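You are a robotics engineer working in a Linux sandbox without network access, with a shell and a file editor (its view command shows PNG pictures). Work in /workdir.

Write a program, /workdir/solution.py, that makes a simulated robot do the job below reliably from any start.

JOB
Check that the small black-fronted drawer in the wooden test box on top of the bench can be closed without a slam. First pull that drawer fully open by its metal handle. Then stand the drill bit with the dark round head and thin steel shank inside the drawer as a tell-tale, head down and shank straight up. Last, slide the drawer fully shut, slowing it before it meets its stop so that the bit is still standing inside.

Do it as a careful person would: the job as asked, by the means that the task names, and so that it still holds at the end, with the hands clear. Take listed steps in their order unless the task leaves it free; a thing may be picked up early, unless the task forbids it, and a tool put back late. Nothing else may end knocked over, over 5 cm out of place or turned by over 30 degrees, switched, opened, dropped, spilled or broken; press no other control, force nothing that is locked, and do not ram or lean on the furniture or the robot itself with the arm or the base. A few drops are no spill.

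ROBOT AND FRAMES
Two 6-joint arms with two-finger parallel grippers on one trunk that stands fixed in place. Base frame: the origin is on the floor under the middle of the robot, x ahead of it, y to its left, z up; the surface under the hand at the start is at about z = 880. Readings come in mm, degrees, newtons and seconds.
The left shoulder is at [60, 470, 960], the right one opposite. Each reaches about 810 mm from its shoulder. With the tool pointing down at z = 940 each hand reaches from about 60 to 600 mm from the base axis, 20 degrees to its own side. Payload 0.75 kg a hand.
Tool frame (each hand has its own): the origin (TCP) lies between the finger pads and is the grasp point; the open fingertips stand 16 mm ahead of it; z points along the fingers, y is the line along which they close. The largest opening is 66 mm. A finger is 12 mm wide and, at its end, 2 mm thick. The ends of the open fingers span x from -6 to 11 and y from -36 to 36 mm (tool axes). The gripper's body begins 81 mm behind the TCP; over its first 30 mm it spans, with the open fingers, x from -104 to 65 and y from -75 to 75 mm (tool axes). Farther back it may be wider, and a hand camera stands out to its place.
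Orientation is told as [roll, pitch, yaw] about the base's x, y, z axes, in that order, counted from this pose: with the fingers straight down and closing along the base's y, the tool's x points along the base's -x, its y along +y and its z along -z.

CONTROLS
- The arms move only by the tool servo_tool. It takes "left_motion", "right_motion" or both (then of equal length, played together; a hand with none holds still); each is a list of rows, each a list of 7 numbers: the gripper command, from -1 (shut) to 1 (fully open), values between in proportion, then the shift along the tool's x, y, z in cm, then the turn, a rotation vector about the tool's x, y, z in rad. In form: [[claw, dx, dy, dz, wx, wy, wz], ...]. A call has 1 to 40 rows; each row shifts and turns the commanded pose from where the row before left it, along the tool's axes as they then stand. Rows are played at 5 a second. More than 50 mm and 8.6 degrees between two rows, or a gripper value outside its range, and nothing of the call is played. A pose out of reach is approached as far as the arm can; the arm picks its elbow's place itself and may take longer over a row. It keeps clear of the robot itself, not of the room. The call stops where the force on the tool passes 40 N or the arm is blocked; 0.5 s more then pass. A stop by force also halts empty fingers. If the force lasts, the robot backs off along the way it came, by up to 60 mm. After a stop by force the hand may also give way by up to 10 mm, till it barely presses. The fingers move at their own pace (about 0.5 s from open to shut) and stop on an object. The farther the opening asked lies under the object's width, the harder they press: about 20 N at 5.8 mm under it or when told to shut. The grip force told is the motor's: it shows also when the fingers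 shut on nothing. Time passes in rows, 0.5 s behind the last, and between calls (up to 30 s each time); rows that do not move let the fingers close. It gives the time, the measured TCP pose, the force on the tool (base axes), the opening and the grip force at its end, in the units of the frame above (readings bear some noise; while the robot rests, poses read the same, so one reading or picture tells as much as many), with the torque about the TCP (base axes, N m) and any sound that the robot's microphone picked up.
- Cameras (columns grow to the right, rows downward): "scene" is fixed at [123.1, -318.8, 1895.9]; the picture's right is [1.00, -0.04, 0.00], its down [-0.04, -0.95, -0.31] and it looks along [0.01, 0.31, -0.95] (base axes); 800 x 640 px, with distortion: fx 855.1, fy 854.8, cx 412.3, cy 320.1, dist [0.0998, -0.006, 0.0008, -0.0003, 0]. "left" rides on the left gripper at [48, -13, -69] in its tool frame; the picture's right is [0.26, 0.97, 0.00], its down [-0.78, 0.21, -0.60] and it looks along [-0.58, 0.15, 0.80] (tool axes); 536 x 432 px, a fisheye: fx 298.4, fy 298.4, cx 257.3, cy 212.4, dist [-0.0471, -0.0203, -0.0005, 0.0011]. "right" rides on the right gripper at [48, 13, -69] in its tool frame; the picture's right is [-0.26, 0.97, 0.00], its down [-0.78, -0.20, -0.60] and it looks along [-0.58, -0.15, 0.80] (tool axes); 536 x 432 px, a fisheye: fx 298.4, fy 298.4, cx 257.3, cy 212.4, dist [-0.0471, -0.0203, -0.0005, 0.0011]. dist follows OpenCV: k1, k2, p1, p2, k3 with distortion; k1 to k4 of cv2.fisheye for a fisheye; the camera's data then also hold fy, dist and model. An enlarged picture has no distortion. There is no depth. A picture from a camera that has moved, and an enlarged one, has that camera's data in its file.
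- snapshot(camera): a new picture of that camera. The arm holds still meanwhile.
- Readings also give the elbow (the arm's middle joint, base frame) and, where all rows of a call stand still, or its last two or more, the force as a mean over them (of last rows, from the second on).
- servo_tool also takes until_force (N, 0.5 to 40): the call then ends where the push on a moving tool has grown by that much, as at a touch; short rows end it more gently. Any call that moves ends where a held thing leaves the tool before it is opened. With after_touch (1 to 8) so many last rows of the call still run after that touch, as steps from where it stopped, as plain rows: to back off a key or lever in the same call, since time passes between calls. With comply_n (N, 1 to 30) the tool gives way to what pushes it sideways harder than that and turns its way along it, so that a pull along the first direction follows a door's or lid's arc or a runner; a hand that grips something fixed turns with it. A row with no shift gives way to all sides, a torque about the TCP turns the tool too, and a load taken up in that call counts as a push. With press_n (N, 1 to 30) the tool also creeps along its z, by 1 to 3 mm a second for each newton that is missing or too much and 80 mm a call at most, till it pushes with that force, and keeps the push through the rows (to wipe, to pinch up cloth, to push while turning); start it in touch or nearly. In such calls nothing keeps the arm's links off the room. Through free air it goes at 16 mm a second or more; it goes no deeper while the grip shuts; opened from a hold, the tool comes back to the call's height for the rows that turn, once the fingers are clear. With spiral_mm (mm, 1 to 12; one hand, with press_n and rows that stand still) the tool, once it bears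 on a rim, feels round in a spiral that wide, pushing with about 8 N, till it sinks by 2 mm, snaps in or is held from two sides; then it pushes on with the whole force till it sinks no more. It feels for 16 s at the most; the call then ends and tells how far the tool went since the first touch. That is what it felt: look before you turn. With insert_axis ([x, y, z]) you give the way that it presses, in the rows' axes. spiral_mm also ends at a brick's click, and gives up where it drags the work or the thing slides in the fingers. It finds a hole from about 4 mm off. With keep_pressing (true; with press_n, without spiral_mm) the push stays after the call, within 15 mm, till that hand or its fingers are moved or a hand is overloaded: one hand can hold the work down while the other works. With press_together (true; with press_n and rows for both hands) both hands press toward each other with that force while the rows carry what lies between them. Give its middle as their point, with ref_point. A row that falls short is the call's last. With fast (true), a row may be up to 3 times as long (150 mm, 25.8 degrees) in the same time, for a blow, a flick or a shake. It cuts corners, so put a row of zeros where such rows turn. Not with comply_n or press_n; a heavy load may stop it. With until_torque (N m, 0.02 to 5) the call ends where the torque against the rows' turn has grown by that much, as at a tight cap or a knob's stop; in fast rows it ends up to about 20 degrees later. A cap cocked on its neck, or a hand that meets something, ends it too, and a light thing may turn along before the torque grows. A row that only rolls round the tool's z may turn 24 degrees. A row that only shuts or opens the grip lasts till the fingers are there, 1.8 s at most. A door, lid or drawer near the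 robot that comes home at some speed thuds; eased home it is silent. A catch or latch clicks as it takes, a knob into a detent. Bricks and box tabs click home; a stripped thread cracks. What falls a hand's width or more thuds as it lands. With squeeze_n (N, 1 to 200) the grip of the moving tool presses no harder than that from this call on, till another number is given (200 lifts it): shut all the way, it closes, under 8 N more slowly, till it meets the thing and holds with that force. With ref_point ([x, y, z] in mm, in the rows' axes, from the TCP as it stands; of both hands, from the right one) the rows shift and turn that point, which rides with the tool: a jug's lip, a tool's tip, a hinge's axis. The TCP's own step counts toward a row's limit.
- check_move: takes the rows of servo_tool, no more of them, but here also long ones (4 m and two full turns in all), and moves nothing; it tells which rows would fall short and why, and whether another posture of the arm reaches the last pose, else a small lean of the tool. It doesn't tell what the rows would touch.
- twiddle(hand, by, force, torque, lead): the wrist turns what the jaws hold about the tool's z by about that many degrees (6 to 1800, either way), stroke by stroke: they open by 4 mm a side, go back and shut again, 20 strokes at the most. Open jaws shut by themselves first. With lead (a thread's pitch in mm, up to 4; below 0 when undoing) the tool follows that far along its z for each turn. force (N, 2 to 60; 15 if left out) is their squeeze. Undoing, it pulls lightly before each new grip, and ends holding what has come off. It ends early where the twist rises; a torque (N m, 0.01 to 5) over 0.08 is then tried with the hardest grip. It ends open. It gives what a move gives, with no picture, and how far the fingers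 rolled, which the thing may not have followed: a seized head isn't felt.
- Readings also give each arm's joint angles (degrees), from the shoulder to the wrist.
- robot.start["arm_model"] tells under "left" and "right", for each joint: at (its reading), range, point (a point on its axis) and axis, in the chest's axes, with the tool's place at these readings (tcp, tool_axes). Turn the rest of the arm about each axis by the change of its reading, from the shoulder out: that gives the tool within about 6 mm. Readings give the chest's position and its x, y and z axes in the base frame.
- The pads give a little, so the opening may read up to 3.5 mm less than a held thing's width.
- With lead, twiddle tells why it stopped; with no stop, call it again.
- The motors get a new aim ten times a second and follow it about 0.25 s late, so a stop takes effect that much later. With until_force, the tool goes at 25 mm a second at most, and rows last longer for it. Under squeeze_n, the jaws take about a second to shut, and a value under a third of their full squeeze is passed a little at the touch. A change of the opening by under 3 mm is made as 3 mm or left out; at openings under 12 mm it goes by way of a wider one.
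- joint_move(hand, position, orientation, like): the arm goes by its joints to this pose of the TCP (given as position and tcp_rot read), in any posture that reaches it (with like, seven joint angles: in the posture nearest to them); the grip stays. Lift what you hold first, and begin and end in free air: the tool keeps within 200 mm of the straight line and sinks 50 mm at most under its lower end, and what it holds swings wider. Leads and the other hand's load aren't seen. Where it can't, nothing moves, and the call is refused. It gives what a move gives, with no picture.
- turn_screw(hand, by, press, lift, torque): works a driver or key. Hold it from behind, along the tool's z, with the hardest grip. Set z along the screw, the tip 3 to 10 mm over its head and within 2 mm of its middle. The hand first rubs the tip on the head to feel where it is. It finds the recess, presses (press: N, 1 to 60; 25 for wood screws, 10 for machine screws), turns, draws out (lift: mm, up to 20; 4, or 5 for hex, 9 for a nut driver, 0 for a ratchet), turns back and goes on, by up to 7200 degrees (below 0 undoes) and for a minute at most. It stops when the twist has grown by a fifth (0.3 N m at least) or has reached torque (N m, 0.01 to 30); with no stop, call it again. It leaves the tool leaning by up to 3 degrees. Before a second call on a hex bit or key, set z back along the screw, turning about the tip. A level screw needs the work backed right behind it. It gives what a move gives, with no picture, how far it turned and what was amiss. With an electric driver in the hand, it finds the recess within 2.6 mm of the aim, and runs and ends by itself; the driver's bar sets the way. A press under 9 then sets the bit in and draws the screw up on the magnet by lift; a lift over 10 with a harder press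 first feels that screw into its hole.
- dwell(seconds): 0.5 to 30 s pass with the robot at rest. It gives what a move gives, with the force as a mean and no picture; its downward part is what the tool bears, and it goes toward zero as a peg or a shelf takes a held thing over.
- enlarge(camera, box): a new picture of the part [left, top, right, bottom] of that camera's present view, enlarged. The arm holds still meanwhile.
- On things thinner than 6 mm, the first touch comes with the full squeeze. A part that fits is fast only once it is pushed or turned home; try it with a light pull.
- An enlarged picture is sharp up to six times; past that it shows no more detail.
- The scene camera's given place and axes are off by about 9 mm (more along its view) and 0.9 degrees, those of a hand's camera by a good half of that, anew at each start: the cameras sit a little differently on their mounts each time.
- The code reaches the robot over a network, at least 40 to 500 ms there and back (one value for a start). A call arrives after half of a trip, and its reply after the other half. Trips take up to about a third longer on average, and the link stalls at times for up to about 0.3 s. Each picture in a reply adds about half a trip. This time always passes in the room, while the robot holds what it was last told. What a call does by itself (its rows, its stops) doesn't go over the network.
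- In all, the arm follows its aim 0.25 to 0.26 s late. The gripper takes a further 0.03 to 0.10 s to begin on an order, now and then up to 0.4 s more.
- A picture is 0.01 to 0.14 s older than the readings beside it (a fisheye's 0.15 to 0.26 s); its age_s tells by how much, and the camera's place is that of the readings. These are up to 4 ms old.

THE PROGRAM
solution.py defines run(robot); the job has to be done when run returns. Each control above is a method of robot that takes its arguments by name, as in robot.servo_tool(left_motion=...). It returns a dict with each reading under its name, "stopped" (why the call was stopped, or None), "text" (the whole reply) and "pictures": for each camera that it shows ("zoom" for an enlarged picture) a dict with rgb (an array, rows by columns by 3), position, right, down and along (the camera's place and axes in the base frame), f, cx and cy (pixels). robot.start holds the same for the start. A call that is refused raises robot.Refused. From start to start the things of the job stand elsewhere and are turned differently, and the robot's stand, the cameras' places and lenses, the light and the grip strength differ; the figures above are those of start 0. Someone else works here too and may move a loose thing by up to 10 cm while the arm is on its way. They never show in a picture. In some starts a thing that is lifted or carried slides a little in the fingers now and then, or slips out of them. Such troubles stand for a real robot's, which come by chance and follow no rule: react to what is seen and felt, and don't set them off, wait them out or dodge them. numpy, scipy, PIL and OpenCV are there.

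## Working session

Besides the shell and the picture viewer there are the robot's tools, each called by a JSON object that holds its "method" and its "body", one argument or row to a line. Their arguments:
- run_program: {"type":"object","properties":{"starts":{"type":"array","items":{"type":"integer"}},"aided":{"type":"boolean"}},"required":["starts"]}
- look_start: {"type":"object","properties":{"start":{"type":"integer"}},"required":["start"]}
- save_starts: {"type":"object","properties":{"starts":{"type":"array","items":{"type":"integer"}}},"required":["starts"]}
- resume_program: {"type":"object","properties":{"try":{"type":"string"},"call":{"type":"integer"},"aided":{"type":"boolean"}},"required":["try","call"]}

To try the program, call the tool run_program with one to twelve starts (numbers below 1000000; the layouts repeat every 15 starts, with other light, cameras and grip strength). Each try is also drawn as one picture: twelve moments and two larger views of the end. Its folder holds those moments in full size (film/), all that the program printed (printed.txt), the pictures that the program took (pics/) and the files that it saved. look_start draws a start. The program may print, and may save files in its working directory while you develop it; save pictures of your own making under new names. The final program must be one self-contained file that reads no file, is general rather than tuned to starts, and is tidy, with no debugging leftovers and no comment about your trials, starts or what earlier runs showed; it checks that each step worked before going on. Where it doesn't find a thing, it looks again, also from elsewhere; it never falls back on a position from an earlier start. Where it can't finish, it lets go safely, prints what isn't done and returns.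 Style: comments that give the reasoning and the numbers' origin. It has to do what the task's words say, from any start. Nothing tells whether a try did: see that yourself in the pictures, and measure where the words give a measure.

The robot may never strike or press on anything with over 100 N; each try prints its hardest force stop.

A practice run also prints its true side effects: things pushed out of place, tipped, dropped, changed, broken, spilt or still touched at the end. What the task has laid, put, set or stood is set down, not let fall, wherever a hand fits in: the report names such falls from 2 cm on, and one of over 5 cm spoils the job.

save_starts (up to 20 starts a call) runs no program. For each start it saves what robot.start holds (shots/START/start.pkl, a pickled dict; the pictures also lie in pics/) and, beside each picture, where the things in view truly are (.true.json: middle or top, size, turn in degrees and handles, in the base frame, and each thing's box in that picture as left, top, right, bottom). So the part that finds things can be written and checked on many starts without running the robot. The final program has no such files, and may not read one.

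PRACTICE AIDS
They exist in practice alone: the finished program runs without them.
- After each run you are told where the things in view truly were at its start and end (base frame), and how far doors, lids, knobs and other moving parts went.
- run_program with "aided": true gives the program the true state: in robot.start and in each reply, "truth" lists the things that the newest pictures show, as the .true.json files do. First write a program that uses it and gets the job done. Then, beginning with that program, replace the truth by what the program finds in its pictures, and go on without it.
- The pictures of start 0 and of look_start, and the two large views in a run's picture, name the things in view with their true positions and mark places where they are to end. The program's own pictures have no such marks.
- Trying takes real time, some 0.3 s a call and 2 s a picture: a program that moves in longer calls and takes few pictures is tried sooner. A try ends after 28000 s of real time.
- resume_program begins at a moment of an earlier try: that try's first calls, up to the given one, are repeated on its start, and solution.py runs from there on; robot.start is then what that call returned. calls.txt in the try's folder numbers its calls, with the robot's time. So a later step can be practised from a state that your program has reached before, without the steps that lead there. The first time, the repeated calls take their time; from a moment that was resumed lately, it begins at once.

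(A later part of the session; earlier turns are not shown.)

{"method": "run_program", "body": {
  "starts": [200,201,202,203,204,205,206,207,208,209]
}}

```text
start 200: the program ran to its end; ended at 208 s after 114 calls; force stops 0; side effects: none; picture: runs/043_start200/film.png
truly, at the start (base frame, mm): test drawer middle [573.0, 110.0, 937.0], slid to 0.0 (shut 0.0, open 220.0); 26 mm cup bit middle [385.0, -74.0, 914.0], turned 124.0 degrees; runner tester switch middle [447.0, -90.0, 978.0], turned to -0.0 degrees (shut 0.0, open 90.0); runner tester zero button middle [453.0, -90.0, 920.0], slid to -0.0 (shut 0.0, open 5.0); blank plaque middle [339.0, -294.0, 889.0], turned -90.0 degrees; branding press ram middle [519.0, -360.0, 1043.0], slid to -0.0 (shut 0.0, open 44.0); dowels drawer middle [494.0, 44.0, 716.0], slid to 0.0 (shut 0.0, open 336.0)
truly, at the end (base frame, mm): test drawer middle [573.0, 110.0, 937.0], slid to -0.0 (shut 0.0, open 220.0); 26 mm cup bit middle [588.0, 126.0, 953.0], turned -169.0 degrees; runner tester switch middle [447.0, -90.0, 978.0], turned to -0.0 degrees (shut 0.0, open 90.0); runner tester zero button middle [453.0, -90.0, 920.0], slid to -0.0 (shut 0.0, open 5.0); blank plaque middle [339.0, -294.0, 889.0], turned -90.0 degrees; branding press ram middle [519.0, -360.0, 1043.0], slid to -0.0 (shut 0.0, open 44.0); dowels drawer middle [494.0, 44.0, 716.0], slid to 0.0 (shut 0.0, open 336.0); die heater switch middle [397.0, -515.0, 928.0], turned to -0.0 degrees (shut 0.0, open 90.0); branding press lever middle [523.0, -415.0, 1280.0], turned to -0.0 degrees (shut 0.0, open 80.0)
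truly, parts that move: test drawer slides from 0 (shut) to 220 (open) mm: 0 at the start, 0 to 220 on the way, -0 at the end; runner tester switch turns from 0 (shut) to 90 (open) degrees: -0 at the start, -0 to -0 on the way, -0 at the end; runner tester zero button slides from 0 (shut) to 5 (open) mm: -0 at the start, -0 to -0 on the way, -0 at the end; branding press ram slides from 0 (shut) to 44 (open) mm: -0 at the start, -0 to -0 on the way, -0 at the end; dowels drawer slides from 0 (shut) to 336 (open) mm: 0 at the start, 0 to 0 on the way, 0 at the end; die heater switch turns from 0 (shut) to 90 (open) degrees: -0 at the start, -0 to -0 on the way, -0 at the end; branding press lever turns from 0 (shut) to 80 (open) degrees: -0 at the start, -0 to -0 on the way, -0 at the end; screws drawer slides from 0 (shut) to 336 (open) mm: 0 at the start, 0 to 0 on the way, 0 at the end
The drawer was opened fully and eased shut again with the bit standing in it.

start 201: the program ran to its end; ended at 184 s after 116 calls; force stops 0; side effects: none; picture: runs/043_start201/film.png
truly, at the start (base frame, mm): test drawer middle [523.0, 160.0, 937.0], slid to 0.0 (shut 0.0, open 220.0); 26 mm cup bit middle [359.0, -197.0, 914.0], turned 110.0 degrees; runner tester switch middle [397.0, -40.0, 978.0], turned to -0.0 degrees (shut 0.0, open 90.0); runner tester zero button middle [403.0, -40.0, 920.0], slid to -0.0 (shut 0.0, open 5.0); grooved carcass middle [370.0, 502.0, 927.0], turned 180.0 degrees; dowels drawer middle [444.0, 94.0, 716.0], slid to 0.0 (shut 0.0, open 336.0); die heater switch middle [347.0, -465.0, 928.0], turned to -0.0 degrees (shut 0.0, open 90.0)
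truly, at the end (base frame, mm): test drawer middle [523.0, 160.0, 937.0], slid to -0.0 (shut 0.0, open 220.0); 26 mm cup bit middle [491.0, 127.0, 953.0], turned 149.0 degrees; runner tester switch middle [397.0, -40.0, 978.0], turned to -0.0 degrees (shut 0.0, open 90.0); runner tester zero button middle [403.0, -40.0, 920.0], slid to -0.0 (shut 0.0, open 5.0); branding press ram middle [469.0, -310.0, 1043.0], slid to -0.0 (shut 0.0, open 44.0); dowels drawer middle [444.0, 94.0, 716.0], slid to 0.0 (shut 0.0, open 336.0); grooved carcass middle [370.0, 502.0, 927.0], turned 180.0 degrees; die heater switch middle [347.0, -465.0, 928.0], turned to -0.0 degrees (shut 0.0, open 90.0); branding press lever middle [473.0, -365.0, 1280.0], turned to -0.0 degrees (shut 0.0, open 80.0); blank plaque middle [289.0, -480.0, 889.0], turned -90.0 degrees
truly, parts that move: test drawer slides from 0 (shut) to 220 (open) mm: 0 at the start, 0 to 220 on the way, -0 at the end; runner tester switch turns from 0 (shut) to 90 (open) degrees: -0 at the start, -0 to -0 on the way, -0 at the end; runner tester zero button slides from 0 (shut) to 5 (open) mm: -0 at the start, -0 to -0 on the way, -0 at the end; dowels drawer slides from 0 (shut) to 336 (open) mm: 0 at the start, 0 to 0 on the way, 0 at the end; die heater switch turns from 0 (shut) to 90 (open) degrees: -0 at the start, -0 to -0 on the way, -0 at the end; branding press ram slides from 0 (shut) to 44 (open) mm: -0 at the start, -0 to -0 on the way, -0 at the end; branding press lever turns from 0 (shut) to 80 (open) degrees: -0 at the start, -0 to -0 on the way, -0 at the end; thickness gauge ram slides from 0 (shut) to 45 (open) mm: 0 at the start, 0 to 0 on the way, 0 at the end
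The drawer was opened fully and eased shut again with the bit standing in it.

start 202: the program ran to its end; ended at 204 s after 108 calls; force stops 0; side effects: none; picture: runs/043_start202/film.png
truly, at the start (base frame, mm): test drawer middle [523.0, 160.0, 937.0], slid to 0.0 (shut 0.0, open 220.0); 26 mm cup bit middle [267.0, -131.0, 914.0], turned 87.0 degrees; runner tester switch middle [397.0, -40.0, 978.0], turned to -0.0 degrees (shut 0.0, open 90.0); runner tester zero button middle [403.0, -40.0, 920.0], slid to -0.0 (shut 0.0, open 5.0); blank plaque middle [289.0, -208.0, 889.0], turned -90.0 degrees; branding press ram middle [469.0, -310.0, 1043.0], slid to -0.0 (shut 0.0, open 44.0); dowels drawer middle [444.0, 94.0, 716.0], slid to 0.0 (shut 0.0, open 336.0); branding press lever middle [473.0, -365.0, 1280.0], turned to -0.0 degrees (shut 0.0, open 80.0); die heater switch middle [347.0, -465.0, 928.0], turned to -0.0 degrees (shut 0.0, open 90.0)
truly, at the end (base frame, mm): test drawer middle [523.0, 160.0, 937.0], slid to -0.0 (shut 0.0, open 220.0); 26 mm cup bit middle [472.0, 128.0, 953.0], turned 133.0 degrees; runner tester switch middle [397.0, -40.0, 978.0], turned to -0.0 degrees (shut 0.0, open 90.0); runner tester zero button middle [403.0, -40.0, 920.0], slid to -0.0 (shut 0.0, open 5.0); blank plaque middle [289.0, -208.0, 889.0], turned -90.0 degrees; branding press ram middle [469.0, -310.0, 1043.0], slid to -0.0 (shut 0.0, open 44.0); dowels drawer middle [444.0, 94.0, 716.0], slid to 0.0 (shut 0.0, open 336.0); branding press lever middle [473.0, -365.0, 1280.0], turned to -0.0 degrees (shut 0.0, open 80.0); die heater switch middle [347.0, -465.0, 928.0], turned to -0.0 degrees (shut 0.0, open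 90.0)
truly, parts that move: test drawer slides from 0 (shut) to 220 (open) mm: 0 at the start, 0 to 220 on the way, -0 at the end; runner tester switch turns from 0 (shut) to 90 (open) degrees: -0 at the start, -0 to -0 on the way, -0 at the end; runner tester zero button slides from 0 (shut) to 5 (open) mm: -0 at the start, -0 to -0 on the way, -0 at the end; branding press ram slides from 0 (shut) to 44 (open) mm: -0 at the start, -0 to -0 on the way, -0 at the end; dowels drawer slides from 0 (shut) to 336 (open) mm: 0 at the start, 0 to 0 on the way, 0 at the end; branding press lever turns from 0 (shut) to 80 (open) degrees: -0 at the start, -0 to -0 on the way, -0 at the end; die heater switch turns from 0 (shut) to 90 (open) degrees: -0 at the start, -0 to -0 on the way, -0 at the end; screws drawer slides from 0 (shut) to 336 (open) mm: 0 at the start, 0 to 0 on the way, 0 at the end
The drawer was opened fully and eased shut again with the bit standing in it.

start 203: the program ran to its end; ended at 215 s after 132 calls; force stops 0; side effects: none; picture: runs/043_start203/film.png
truly, at the start (base frame, mm): test drawer middle [523.0, 160.0, 937.0], slid to 0.0 (shut 0.0, open 220.0); 26 mm cup bit middle [401.0, -183.0, 914.0], turned 46.0 degrees; runner tester switch middle [397.0, -40.0, 978.0], turned to -0.0 degrees (shut 0.0, open 90.0); runner tester zero button middle [403.0, -40.0, 920.0], slid to -0.0 (shut 0.0, open 5.0); branding press ram middle [469.0, -310.0, 1043.0], slid to -0.0 (shut 0.0, open 44.0); blank plaque middle [289.0, -326.0, 889.0], turned -90.0 degrees; grooved carcass middle [370.0, 502.0, 927.0], turned 180.0 degrees; dowels drawer middle [444.0, 94.0, 716.0], slid to 0.0 (shut 0.0, open 336.0); die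 heater switch middle [347.0, -465.0, 928.0], turned to -0.0 degrees (shut 0.0, open 90.0)
truly, at the end (base frame, mm): test drawer middle [523.0, 160.0, 937.0], slid to -0.0 (shut 0.0, open 220.0); 26 mm cup bit middle [494.0, 128.0, 953.0], turned 114.0 degrees; runner tester switch middle [397.0, -40.0, 978.0], turned to -0.0 degrees (shut 0.0, open 90.0); runner tester zero button middle [403.0, -40.0, 920.0], slid to -0.0 (shut 0.0, open 5.0); blank plaque middle [289.0, -326.0, 889.0], turned -90.0 degrees; branding press ram middle [469.0, -310.0, 1043.0], slid to -0.0 (shut 0.0, open 44.0); dowels drawer middle [444.0, 94.0, 716.0], slid to 0.0 (shut 0.0, open 336.0); grooved carcass middle [370.0, 502.0, 927.0], turned 180.0 degrees; die heater switch middle [347.0, -465.0, 928.0], turned to -0.0 degrees (shut 0.0, open 90.0); branding press lever middle [473.0, -365.0, 1280.0], turned to -0.0 degrees (shut 0.0, open 80.0)
truly, parts that move: test drawer slides from 0 (shut) to 220 (open) mm: 0 at the start, 0 to 220 on the way, -0 at the end; runner tester switch turns from 0 (shut) to 90 (open) degrees: -0 at the start, -0 to -0 on the way, -0 at the end; runner tester zero button slides from 0 (shut) to 5 (open) mm: -0 at the start, -0 to -0 on the way, -0 at the end; branding press ram slides from 0 (shut) to 44 (open) mm: -0 at the start, -0 to -0 on the way, -0 at the end; dowels drawer slides from 0 (shut) to 336 (open) mm: 0 at the start, 0 to 0 on the way, 0 at the end; die heater switch turns from 0 (shut) to 90 (open) degrees: -0 at the start, -0 to -0 on the way, -0 at the end; branding press lever turns from 0 (shut) to 80 (open) degrees: -0 at the start, -0 to -0 on the way, -0 at the end; thickness gauge ram slides from 0 (shut) to 45 (open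) mm: 0 at the start, 0 to 0 on the way, 0 at the end
The drawer was opened fully and eased shut again with the bit standing in it.

start 204: the program ran to its end; ended at 353 s after 192 calls; force stops 0; side effects: none; picture: runs/043_start204/film.png
truly, at the start (base frame, mm): test drawer middle [523.0, 160.0, 937.0], slid to 0.0 (shut 0.0, open 220.0); 26 mm cup bit middle [325.0, -325.0, 914.0], turned -129.0 degrees; runner tester switch middle [397.0, -40.0, 978.0], turned to -0.0 degrees (shut 0.0, open 90.0); runner tester zero button middle [403.0, -40.0, 920.0], slid to -0.0 (shut 0.0, open 5.0); branding press ram middle [469.0, -310.0, 1043.0], slid to -0.0 (shut 0.0, open 44.0); blank plaque middle [289.0, -423.0, 889.0], turned -90.0 degrees; grooved carcass middle [370.0, 502.0, 927.0], turned 180.0 degrees; die heater switch middle [347.0, -465.0, 928.0], turned to -0.0 degrees (shut 0.0, open 90.0); dowels drawer middle [444.0, 94.0, 716.0], slid to 0.0 (shut 0.0, open 336.0)
truly, at the end (base frame, mm): test drawer middle [523.0, 160.0, 937.0], slid to -0.0 (shut 0.0, open 220.0); 26 mm cup bit middle [476.0, 129.0, 953.0], turned -159.0 degrees; runner tester switch middle [397.0, -40.0, 978.0], turned to -0.0 degrees (shut 0.0, open 90.0); runner tester zero button middle [403.0, -40.0, 920.0], slid to -0.0 (shut 0.0, open 5.0); branding press ram middle [469.0, -310.0, 1043.0], slid to -0.0 (shut 0.0, open 44.0); dowels drawer middle [444.0, 94.0, 716.0], slid to 0.0 (shut 0.0, open 336.0); grooved carcass middle [370.0, 502.0, 927.0], turned 180.0 degrees; blank plaque middle [289.0, -423.0, 889.0], turned -90.0 degrees; die heater switch middle [347.0, -465.0, 928.0], turned to -0.0 degrees (shut 0.0, open 90.0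); branding press lever middle [473.0, -365.0, 1280.0], turned to -0.0 degrees (shut 0.0, open 80.0)
truly, parts that move: test drawer slides from 0 (shut) to 220 (open) mm: 0 at the start, 0 to 220 on the way, -0 at the end; runner tester switch turns from 0 (shut) to 90 (open) degrees: -0 at the start, -0 to -0 on the way, -0 at the end; runner tester zero button slides from 0 (shut) to 5 (open) mm: -0 at the start, -0 to -0 on the way, -0 at the end; branding press ram slides from 0 (shut) to 44 (open) mm: -0 at the start, -0 to -0 on the way, -0 at the end; die heater switch turns from 0 (shut) to 90 (open) degrees: -0 at the start, -0 to -0 on the way, -0 at the end; dowels drawer slides from 0 (shut) to 336 (open) mm: 0 at the start, 0 to 0 on the way, 0 at the end; branding press lever turns from 0 (shut) to 80 (open) degrees: -0 at the start, -0 to -0 on the way, -0 at the end; screws drawer slides from 0 (shut) to 336 (open) mm: 0 at the start, 0 to 0 on the way, 0 at the end
Trying again: stopped in row 5 (right hand): the held thing left the tool; the commanded pose is now the measured one.
The drawer was opened fully and eased shut again with the bit standing in it.

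start 205: the program ran to its end; ended at 228 s after 110 calls; force stops 0; side effects: none; picture: runs/043_start205/film.png
truly, at the start (base frame, mm): test drawer middle [523.0, 110.0, 937.0], slid to 0.0 (shut 0.0, open 220.0); 26 mm cup bit middle [361.0, -149.0, 914.0], turned 75.0 degrees; runner tester switch middle [397.0, -90.0, 978.0], turned to -0.0 degrees (shut 0.0, open 90.0); runner tester zero button middle [403.0, -90.0, 920.0], slid to -0.0 (shut 0.0, open 5.0); grooved carcass middle [370.0, 452.0, 927.0], turned 180.0 degrees; branding press ram middle [469.0, -360.0, 1043.0], slid to -0.0 (shut 0.0, open 44.0); blank plaque middle [289.0, -406.0, 889.0], turned -90.0 degrees; dowels drawer middle [444.0, 44.0, 716.0], slid to 0.0 (shut 0.0, open 336.0)
truly, at the end (base frame, mm): test drawer middle [523.0, 110.0, 937.0], slid to -0.0 (shut 0.0, open 220.0); 26 mm cup bit middle [538.0, 125.0, 953.0], turned 130.0 degrees; runner tester switch middle [397.0, -90.0, 978.0], turned to -0.0 degrees (shut 0.0, open 90.0); runner tester zero button middle [403.0, -90.0, 920.0], slid to -0.0 (shut 0.0, open 5.0); blank plaque middle [289.0, -406.0, 889.0], turned -90.0 degrees; branding press ram middle [469.0, -360.0, 1043.0], slid to -0.0 (shut 0.0, open 44.0); dowels drawer middle [444.0, 44.0, 716.0], slid to 0.0 (shut 0.0, open 336.0); grooved carcass middle [370.0, 452.0, 927.0], turned 180.0 degrees; die heater switch middle [347.0, -515.0, 928.0], turned to -0.0 degrees (shut 0.0, open 90.0); branding press lever middle [473.0, -415.0, 1280.0], turned to -0.0 degrees (shut 0.0, open 80.0)
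truly, parts that move: test drawer slides from 0 (shut) to 220 (open) mm: 0 at the start, 0 to 220 on the way, -0 at the end; runner tester switch turns from 0 (shut) to 90 (open) degrees: -0 at the start, -0 to -0 on the way, -0 at the end; runner tester zero button slides from 0 (shut) to 5 (open) mm: -0 at the start, -0 to -0 on the way, -0 at the end; branding press ram slides from 0 (shut) to 44 (open) mm: -0 at the start, -0 to -0 on the way, -0 at the end; dowels drawer slides from 0 (shut) to 336 (open) mm: 0 at the start, 0 to 0 on the way, 0 at the end; die heater switch turns from 0 (shut) to 90 (open) degrees: -0 at the start, -0 to -0 on the way, -0 at the end; branding press lever turns from 0 (shut) to 80 (open) degrees: -0 at the start, -0 to -0 on the way, -0 at the end; screws drawer slides from 0 (shut) to 336 (open) mm: 0 at the start, 0 to 0 on the way, 0 at the end
The drawer was opened fully and eased shut again with the bit standing in it.

start 206: the program ran to its end; ended at 206 s after 107 calls; force stops 0; side effects: none; picture: runs/043_start206/film.png
truly, at the start (base frame, mm): test drawer middle [523.0, 110.0, 937.0], slid to 0.0 (shut 0.0, open 220.0); 26 mm cup bit middle [279.0, -286.0, 914.0], turned -178.0 degrees; runner tester switch middle [397.0, -90.0, 978.0], turned to -0.0 degrees (shut 0.0, open 90.0); runner tester zero button middle [403.0, -90.0, 920.0], slid to -0.0 (shut 0.0, open 5.0); branding press ram middle [469.0, -360.0, 1043.0], slid to -0.0 (shut 0.0, open 44.0); die heater switch middle [347.0, -515.0, 928.0], turned to -0.0 degrees (shut 0.0, open 90.0); grooved carcass middle [370.0, 452.0, 927.0], turned 180.0 degrees; dowels drawer middle [444.0, 44.0, 716.0], slid to 0.0 (shut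 0.0, open 336.0); blank plaque middle [289.0, -511.0, 889.0], turned -90.0 degrees
truly, at the end (base frame, mm): test drawer middle [523.0, 110.0, 937.0], slid to -0.0 (shut 0.0, open 220.0); 26 mm cup bit middle [538.0, 125.0, 953.0], turned -152.0 degrees; runner tester switch middle [397.0, -90.0, 978.0], turned to -0.0 degrees (shut 0.0, open 90.0); runner tester zero button middle [403.0, -90.0, 920.0], slid to -0.0 (shut 0.0, open 5.0); branding press ram middle [469.0, -360.0, 1043.0], slid to -0.0 (shut 0.0, open 44.0); dowels drawer middle [444.0, 44.0, 716.0], slid to 0.0 (shut 0.0, open 336.0); grooved carcass middle [370.0, 452.0, 927.0], turned 180.0 degrees; blank plaque middle [289.0, -511.0, 889.0], turned -90.0 degrees; die heater switch middle [347.0, -515.0, 928.0], turned to -0.0 degrees (shut 0.0, open 90.0); branding press lever middle [473.0, -415.0, 1280.0], turned to -0.0 degrees (shut 0.0, open 80.0)
truly, parts that move: test drawer slides from 0 (shut) to 220 (open) mm: 0 at the start, 0 to 220 on the way, -0 at the end; runner tester switch turns from 0 (shut) to 90 (open) degrees: -0 at the start, -0 to -0 on the way, -0 at the end; runner tester zero button slides from 0 (shut) to 5 (open) mm: -0 at the start, -0 to -0 on the way, -0 at the end; branding press ram slides from 0 (shut) to 44 (open) mm: -0 at the start, -0 to -0 on the way, -0 at the end; die heater switch turns from 0 (shut) to 90 (open) degrees: -0 at the start, -0 to -0 on the way, -0 at the end; dowels drawer slides from 0 (shut) to 336 (open) mm: 0 at the start, 0 to 0 on the way, 0 at the end; branding press lever turns from 0 (shut) to 80 (open) degrees: -0 at the start, -0 to -0 on the way, -0 at the end; screws drawer slides from 0 (shut) to 336 (open) mm: 0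 at the start, 0 to 0 on the way, 0 at the end
The drawer was opened fully and eased shut again with the bit standing in it.

start 207: the program ran to its end; ended at 181 s after 111 calls; force stops 0; side effects: none; picture: runs/043_start207/film.png
truly, at the start (base frame, mm): test drawer middle [523.0, 160.0, 937.0], slid to 0.0 (shut 0.0, open 220.0); 26 mm cup bit middle [308.0, -256.0, 914.0], turned 130.0 degrees; runner tester switch middle [397.0, -40.0, 978.0], turned to -0.0 degrees (shut 0.0, open 90.0); runner tester zero button middle [403.0, -40.0, 920.0], slid to -0.0 (shut 0.0, open 5.0); branding press ram middle [469.0, -310.0, 1043.0], slid to -0.0 (shut 0.0, open 44.0); blank plaque middle [289.0, -407.0, 889.0], turned -90.0 degrees; branding press lever middle [473.0, -365.0, 1280.0], turned to -0.0 degrees (shut 0.0, open 80.0); die heater switch middle [347.0, -465.0, 928.0], turned to -0.0 degrees (shut 0.0, open 90.0); dowels drawer middle [444.0, 94.0, 716.0], slid to 0.0 (shut 0.0, open 336.0)
truly, at the end (base frame, mm): test drawer middle [523.0, 160.0, 937.0], slid to -0.0 (shut 0.0, open 220.0); 26 mm cup bit middle [476.0, 129.0, 953.0], turned -138.0 degrees; runner tester switch middle [397.0, -40.0, 978.0], turned to -0.0 degrees (shut 0.0, open 90.0); runner tester zero button middle [403.0, -40.0, 920.0], slid to -0.0 (shut 0.0, open 5.0); branding press ram middle [469.0, -310.0, 1043.0], slid to -0.0 (shut 0.0, open 44.0); dowels drawer middle [444.0, 94.0, 716.0], slid to 0.0 (shut 0.0, open 336.0); blank plaque middle [289.0, -407.0, 889.0], turned -90.0 degrees; die heater switch middle [347.0, -465.0, 928.0], turned to -0.0 degrees (shut 0.0, open 90.0); branding press lever middle [473.0, -365.0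, 1280.0], turned to -0.0 degrees (shut 0.0, open 80.0)
truly, parts that move: test drawer slides from 0 (shut) to 220 (open) mm: 0 at the start, 0 to 220 on the way, -0 at the end; runner tester switch turns from 0 (shut) to 90 (open) degrees: -0 at the start, -0 to -0 on the way, -0 at the end; runner tester zero button slides from 0 (shut) to 5 (open) mm: -0 at the start, -0 to -0 on the way, -0 at the end; branding press ram slides from 0 (shut) to 44 (open) mm: -0 at the start, -0 to -0 on the way, -0 at the end; branding press lever turns from 0 (shut) to 80 (open) degrees: -0 at the start, -0 to -0 on the way, -0 at the end; die heater switch turns from 0 (shut) to 90 (open) degrees: -0 at the start, -0 to -0 on the way, -0 at the end; dowels drawer slides from 0 (shut) to 336 (open) mm: 0 at the start, 0 to 0 on the way, 0 at the end; screws drawer slides from 0 (shut) to 336 (open) mm: 0 at the start, 0 to 0 on the way, 0 at the end
The drawer was opened fully and eased shut again with the bit standing in it.

start 208: the program ran to its end; ended at 202 s after 112 calls; force stops 0; side effects: none; picture: runs/043_start208/film.png
truly, at the start (base frame, mm): test drawer middle [623.0, 60.0, 937.0], slid to 0.0 (shut 0.0, open 220.0); 26 mm cup bit middle [365.0, -89.0, 914.0], turned -100.0 degrees; runner tester switch middle [497.0, -140.0, 978.0], turned to -0.0 degrees (shut 0.0, open 90.0); runner tester zero button middle [503.0, -140.0, 920.0], slid to -0.0 (shut 0.0, open 5.0); blank plaque middle [389.0, -281.0, 889.0], turned -90.0 degrees; grooved carcass middle [470.0, 402.0, 927.0], turned 180.0 degrees; branding press ram middle [569.0, -410.0, 1043.0], slid to -0.0 (shut 0.0, open 44.0)
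truly, at the end (base frame, mm): test drawer middle [623.0, 60.0, 937.0], slid to -0.0 (shut 0.0, open 220.0); 26 mm cup bit middle [632.0, 70.0, 953.0], turned -85.0 degrees; runner tester switch middle [497.0, -140.0, 978.0], turned to -0.0 degrees (shut 0.0, open 90.0); blank plaque middle [389.0, -281.0, 889.0], turned -90.0 degrees; runner tester zero button middle [503.0, -140.0, 920.0], slid to -0.0 (shut 0.0, open 5.0); branding press ram middle [569.0, -410.0, 1043.0], slid to -0.0 (shut 0.0, open 44.0); dowels drawer middle [544.0, -6.0, 716.0], slid to 0.0 (shut 0.0, open 336.0); grooved carcass middle [470.0, 402.0, 927.0], turned 180.0 degrees; die heater switch middle [447.0, -565.0, 928.0], turned to -0.0 degrees (shut 0.0, open 90.0); branding press lever middle [573.0, -465.0, 1280.0], turned to -0.0 degrees (shut 0.0, open 80.0)
truly, parts that move: test drawer slides from 0 (shut) to 220 (open) mm: 0 at the start, 0 to 220 on the way, -0 at the end; runner tester switch turns from 0 (shut) to 90 (open) degrees: -0 at the start, -0 to -0 on the way, -0 at the end; runner tester zero button slides from 0 (shut) to 5 (open) mm: -0 at the start, -0 to -0 on the way, -0 at the end; branding press ram slides from 0 (shut) to 44 (open) mm: -0 at the start, -0 to -0 on the way, -0 at the end; die heater switch turns from 0 (shut) to 90 (open) degrees: -0 at the start, -0 to -0 on the way, -0 at the end; dowels drawer slides from 0 (shut) to 336 (open) mm: 0 at the start, 0 to 0 on the way, 0 at the end; branding press lever turns from 0 (shut) to 80 (open) degrees: -0 at the start, -0 to -0 on the way, -0 at the end; screws drawer slides from 0 (shut) to 336 (open) mm: 0 at the start, 0 to 0 on the way, 0 at the end
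The drawer was opened fully and eased shut again with the bit standing in it.

start 209: the program ran to its end; ended at 219 s after 110 calls; force stops 0; side effects: none; picture: runs/043_start209/film.png
truly, at the start (base frame, mm): test drawer middle [523.0, 110.0, 937.0], slid to 0.0 (shut 0.0, open 220.0); 26 mm cup bit middle [257.0, -420.0, 914.0], turned -118.0 degrees; runner tester switch middle [397.0, -90.0, 978.0], turned to -0.0 degrees (shut 0.0, open 90.0); white divider middle [370.0, 642.0, 887.0], turned 180.0 degrees; runner tester zero button middle [403.0, -90.0, 920.0], slid to -0.0 (shut 0.0, open 5.0); branding press ram middle [469.0, -360.0, 1043.0], slid to -0.0 (shut 0.0, open 44.0); grooved carcass middle [370.0, 452.0, 927.0], turned 180.0 degrees; cable hole sample middle [570.0, 652.0, 890.0], turned 180.0 degrees; tenon test piece middle [630.0, 542.0, 925.0], turned 180.0 degrees; die heater switch middle [347.0, -515.0, 928.0], turned to -0.0 degrees (shut 0.0, open 90.0); blank plaque middle [289.0, -525.0, 889.0], turned -90.0 degrees; crimping press lever middle [737.0, 510.0, 1120.0], turned to -0.0 degrees (shut 0.0, open 80.0)
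truly, at the end (base frame, mm): test drawer middle [523.0, 110.0, 937.0], slid to -0.0 (shut 0.0, open 220.0); 26 mm cup bit middle [532.0, 126.0, 953.0], turned -50.0 degrees; runner tester switch middle [397.0, -90.0, 978.0], turned to -0.0 degrees (shut 0.0, open 90.0); runner tester zero button middle [403.0, -90.0, 920.0], slid to -0.0 (shut 0.0, open 5.0); branding press ram middle [469.0, -360.0, 1043.0], slid to -0.0 (shut 0.0, open 44.0); dowels drawer middle [444.0, 44.0, 716.0], slid to 0.0 (shut 0.0, open 336.0); grooved carcass middle [370.0, 452.0, 927.0], turned 180.0 degrees; die heater switch middle [347.0, -515.0, 928.0], turned to -0.0 degrees (shut 0.0, open 90.0); branding press lever middle [473.0, -415.0, 1280.0], turned to -0.0 degrees (shut 0.0, open 80.0); blank plaque middle [289.0, -525.0, 889.0], turned -90.0 degrees
truly, parts that move: test drawer slides from 0 (shut) to 220 (open) mm: 0 at the start, 0 to 220 on the way, -0 at the end; runner tester switch turns from 0 (shut) to 90 (open) degrees: -0 at the start, -0 to -0 on the way, -0 at the end; runner tester zero button slides from 0 (shut) to 5 (open) mm: -0 at the start, -0 to -0 on the way, -0 at the end; branding press ram slides from 0 (shut) to 44 (open) mm: -0 at the start, -0 to -0 on the way, -0 at the end; die heater switch turns from 0 (shut) to 90 (open) degrees: -0 at the start, -0 to -0 on the way, -0 at the end; crimping press lever turns from 0 (shut) to 80 (open) degrees: -0 at the start, -0 to -0 on the way, -0 at the end; dowels drawer slides from 0 (shut) to 336 (open) mm: 0 at the start, 0 to 0 on the way, 0 at the end; branding press lever turns from 0 (shut) to 80 (open) degrees: -0 at the start, -0 to -0 on the way, -0 at the end
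The drawer was opened fully and eased shut again with the bit standing in it.
```

```bash
cd /workdir && cp solution.py dev/baseline_043.py && rm -rf src_bak4 && cp -r src src_bak4 && ls runs/043_start204 && grep -c . runs/043_start204/calls.txt && grep -il "thud" runs/043_*/* 2>/dev/null; sed -n 1,6p runs/043_start204/calls.txt | cut -c1-200
```

```text
calls.txt
film
film.png
pics
printed.txt
solution.py
192
runs/043_start200/solution.py
runs/043_start201/solution.py
runs/043_start202/solution.py
runs/043_start203/solution.py
runs/043_start204/solution.py
runs/043_start205/solution.py
runs/043_start206/solution.py
runs/043_start207/solution.py
runs/043_start208/solution.py
runs/043_start209/solution.py
1 1.9 s joint_move
2 4.6 s servo_tool
3 4.8 s snapshot
4 8.8 s servo_tool
5 12.3 s servo_tool
6 12.5 s snapshot
```

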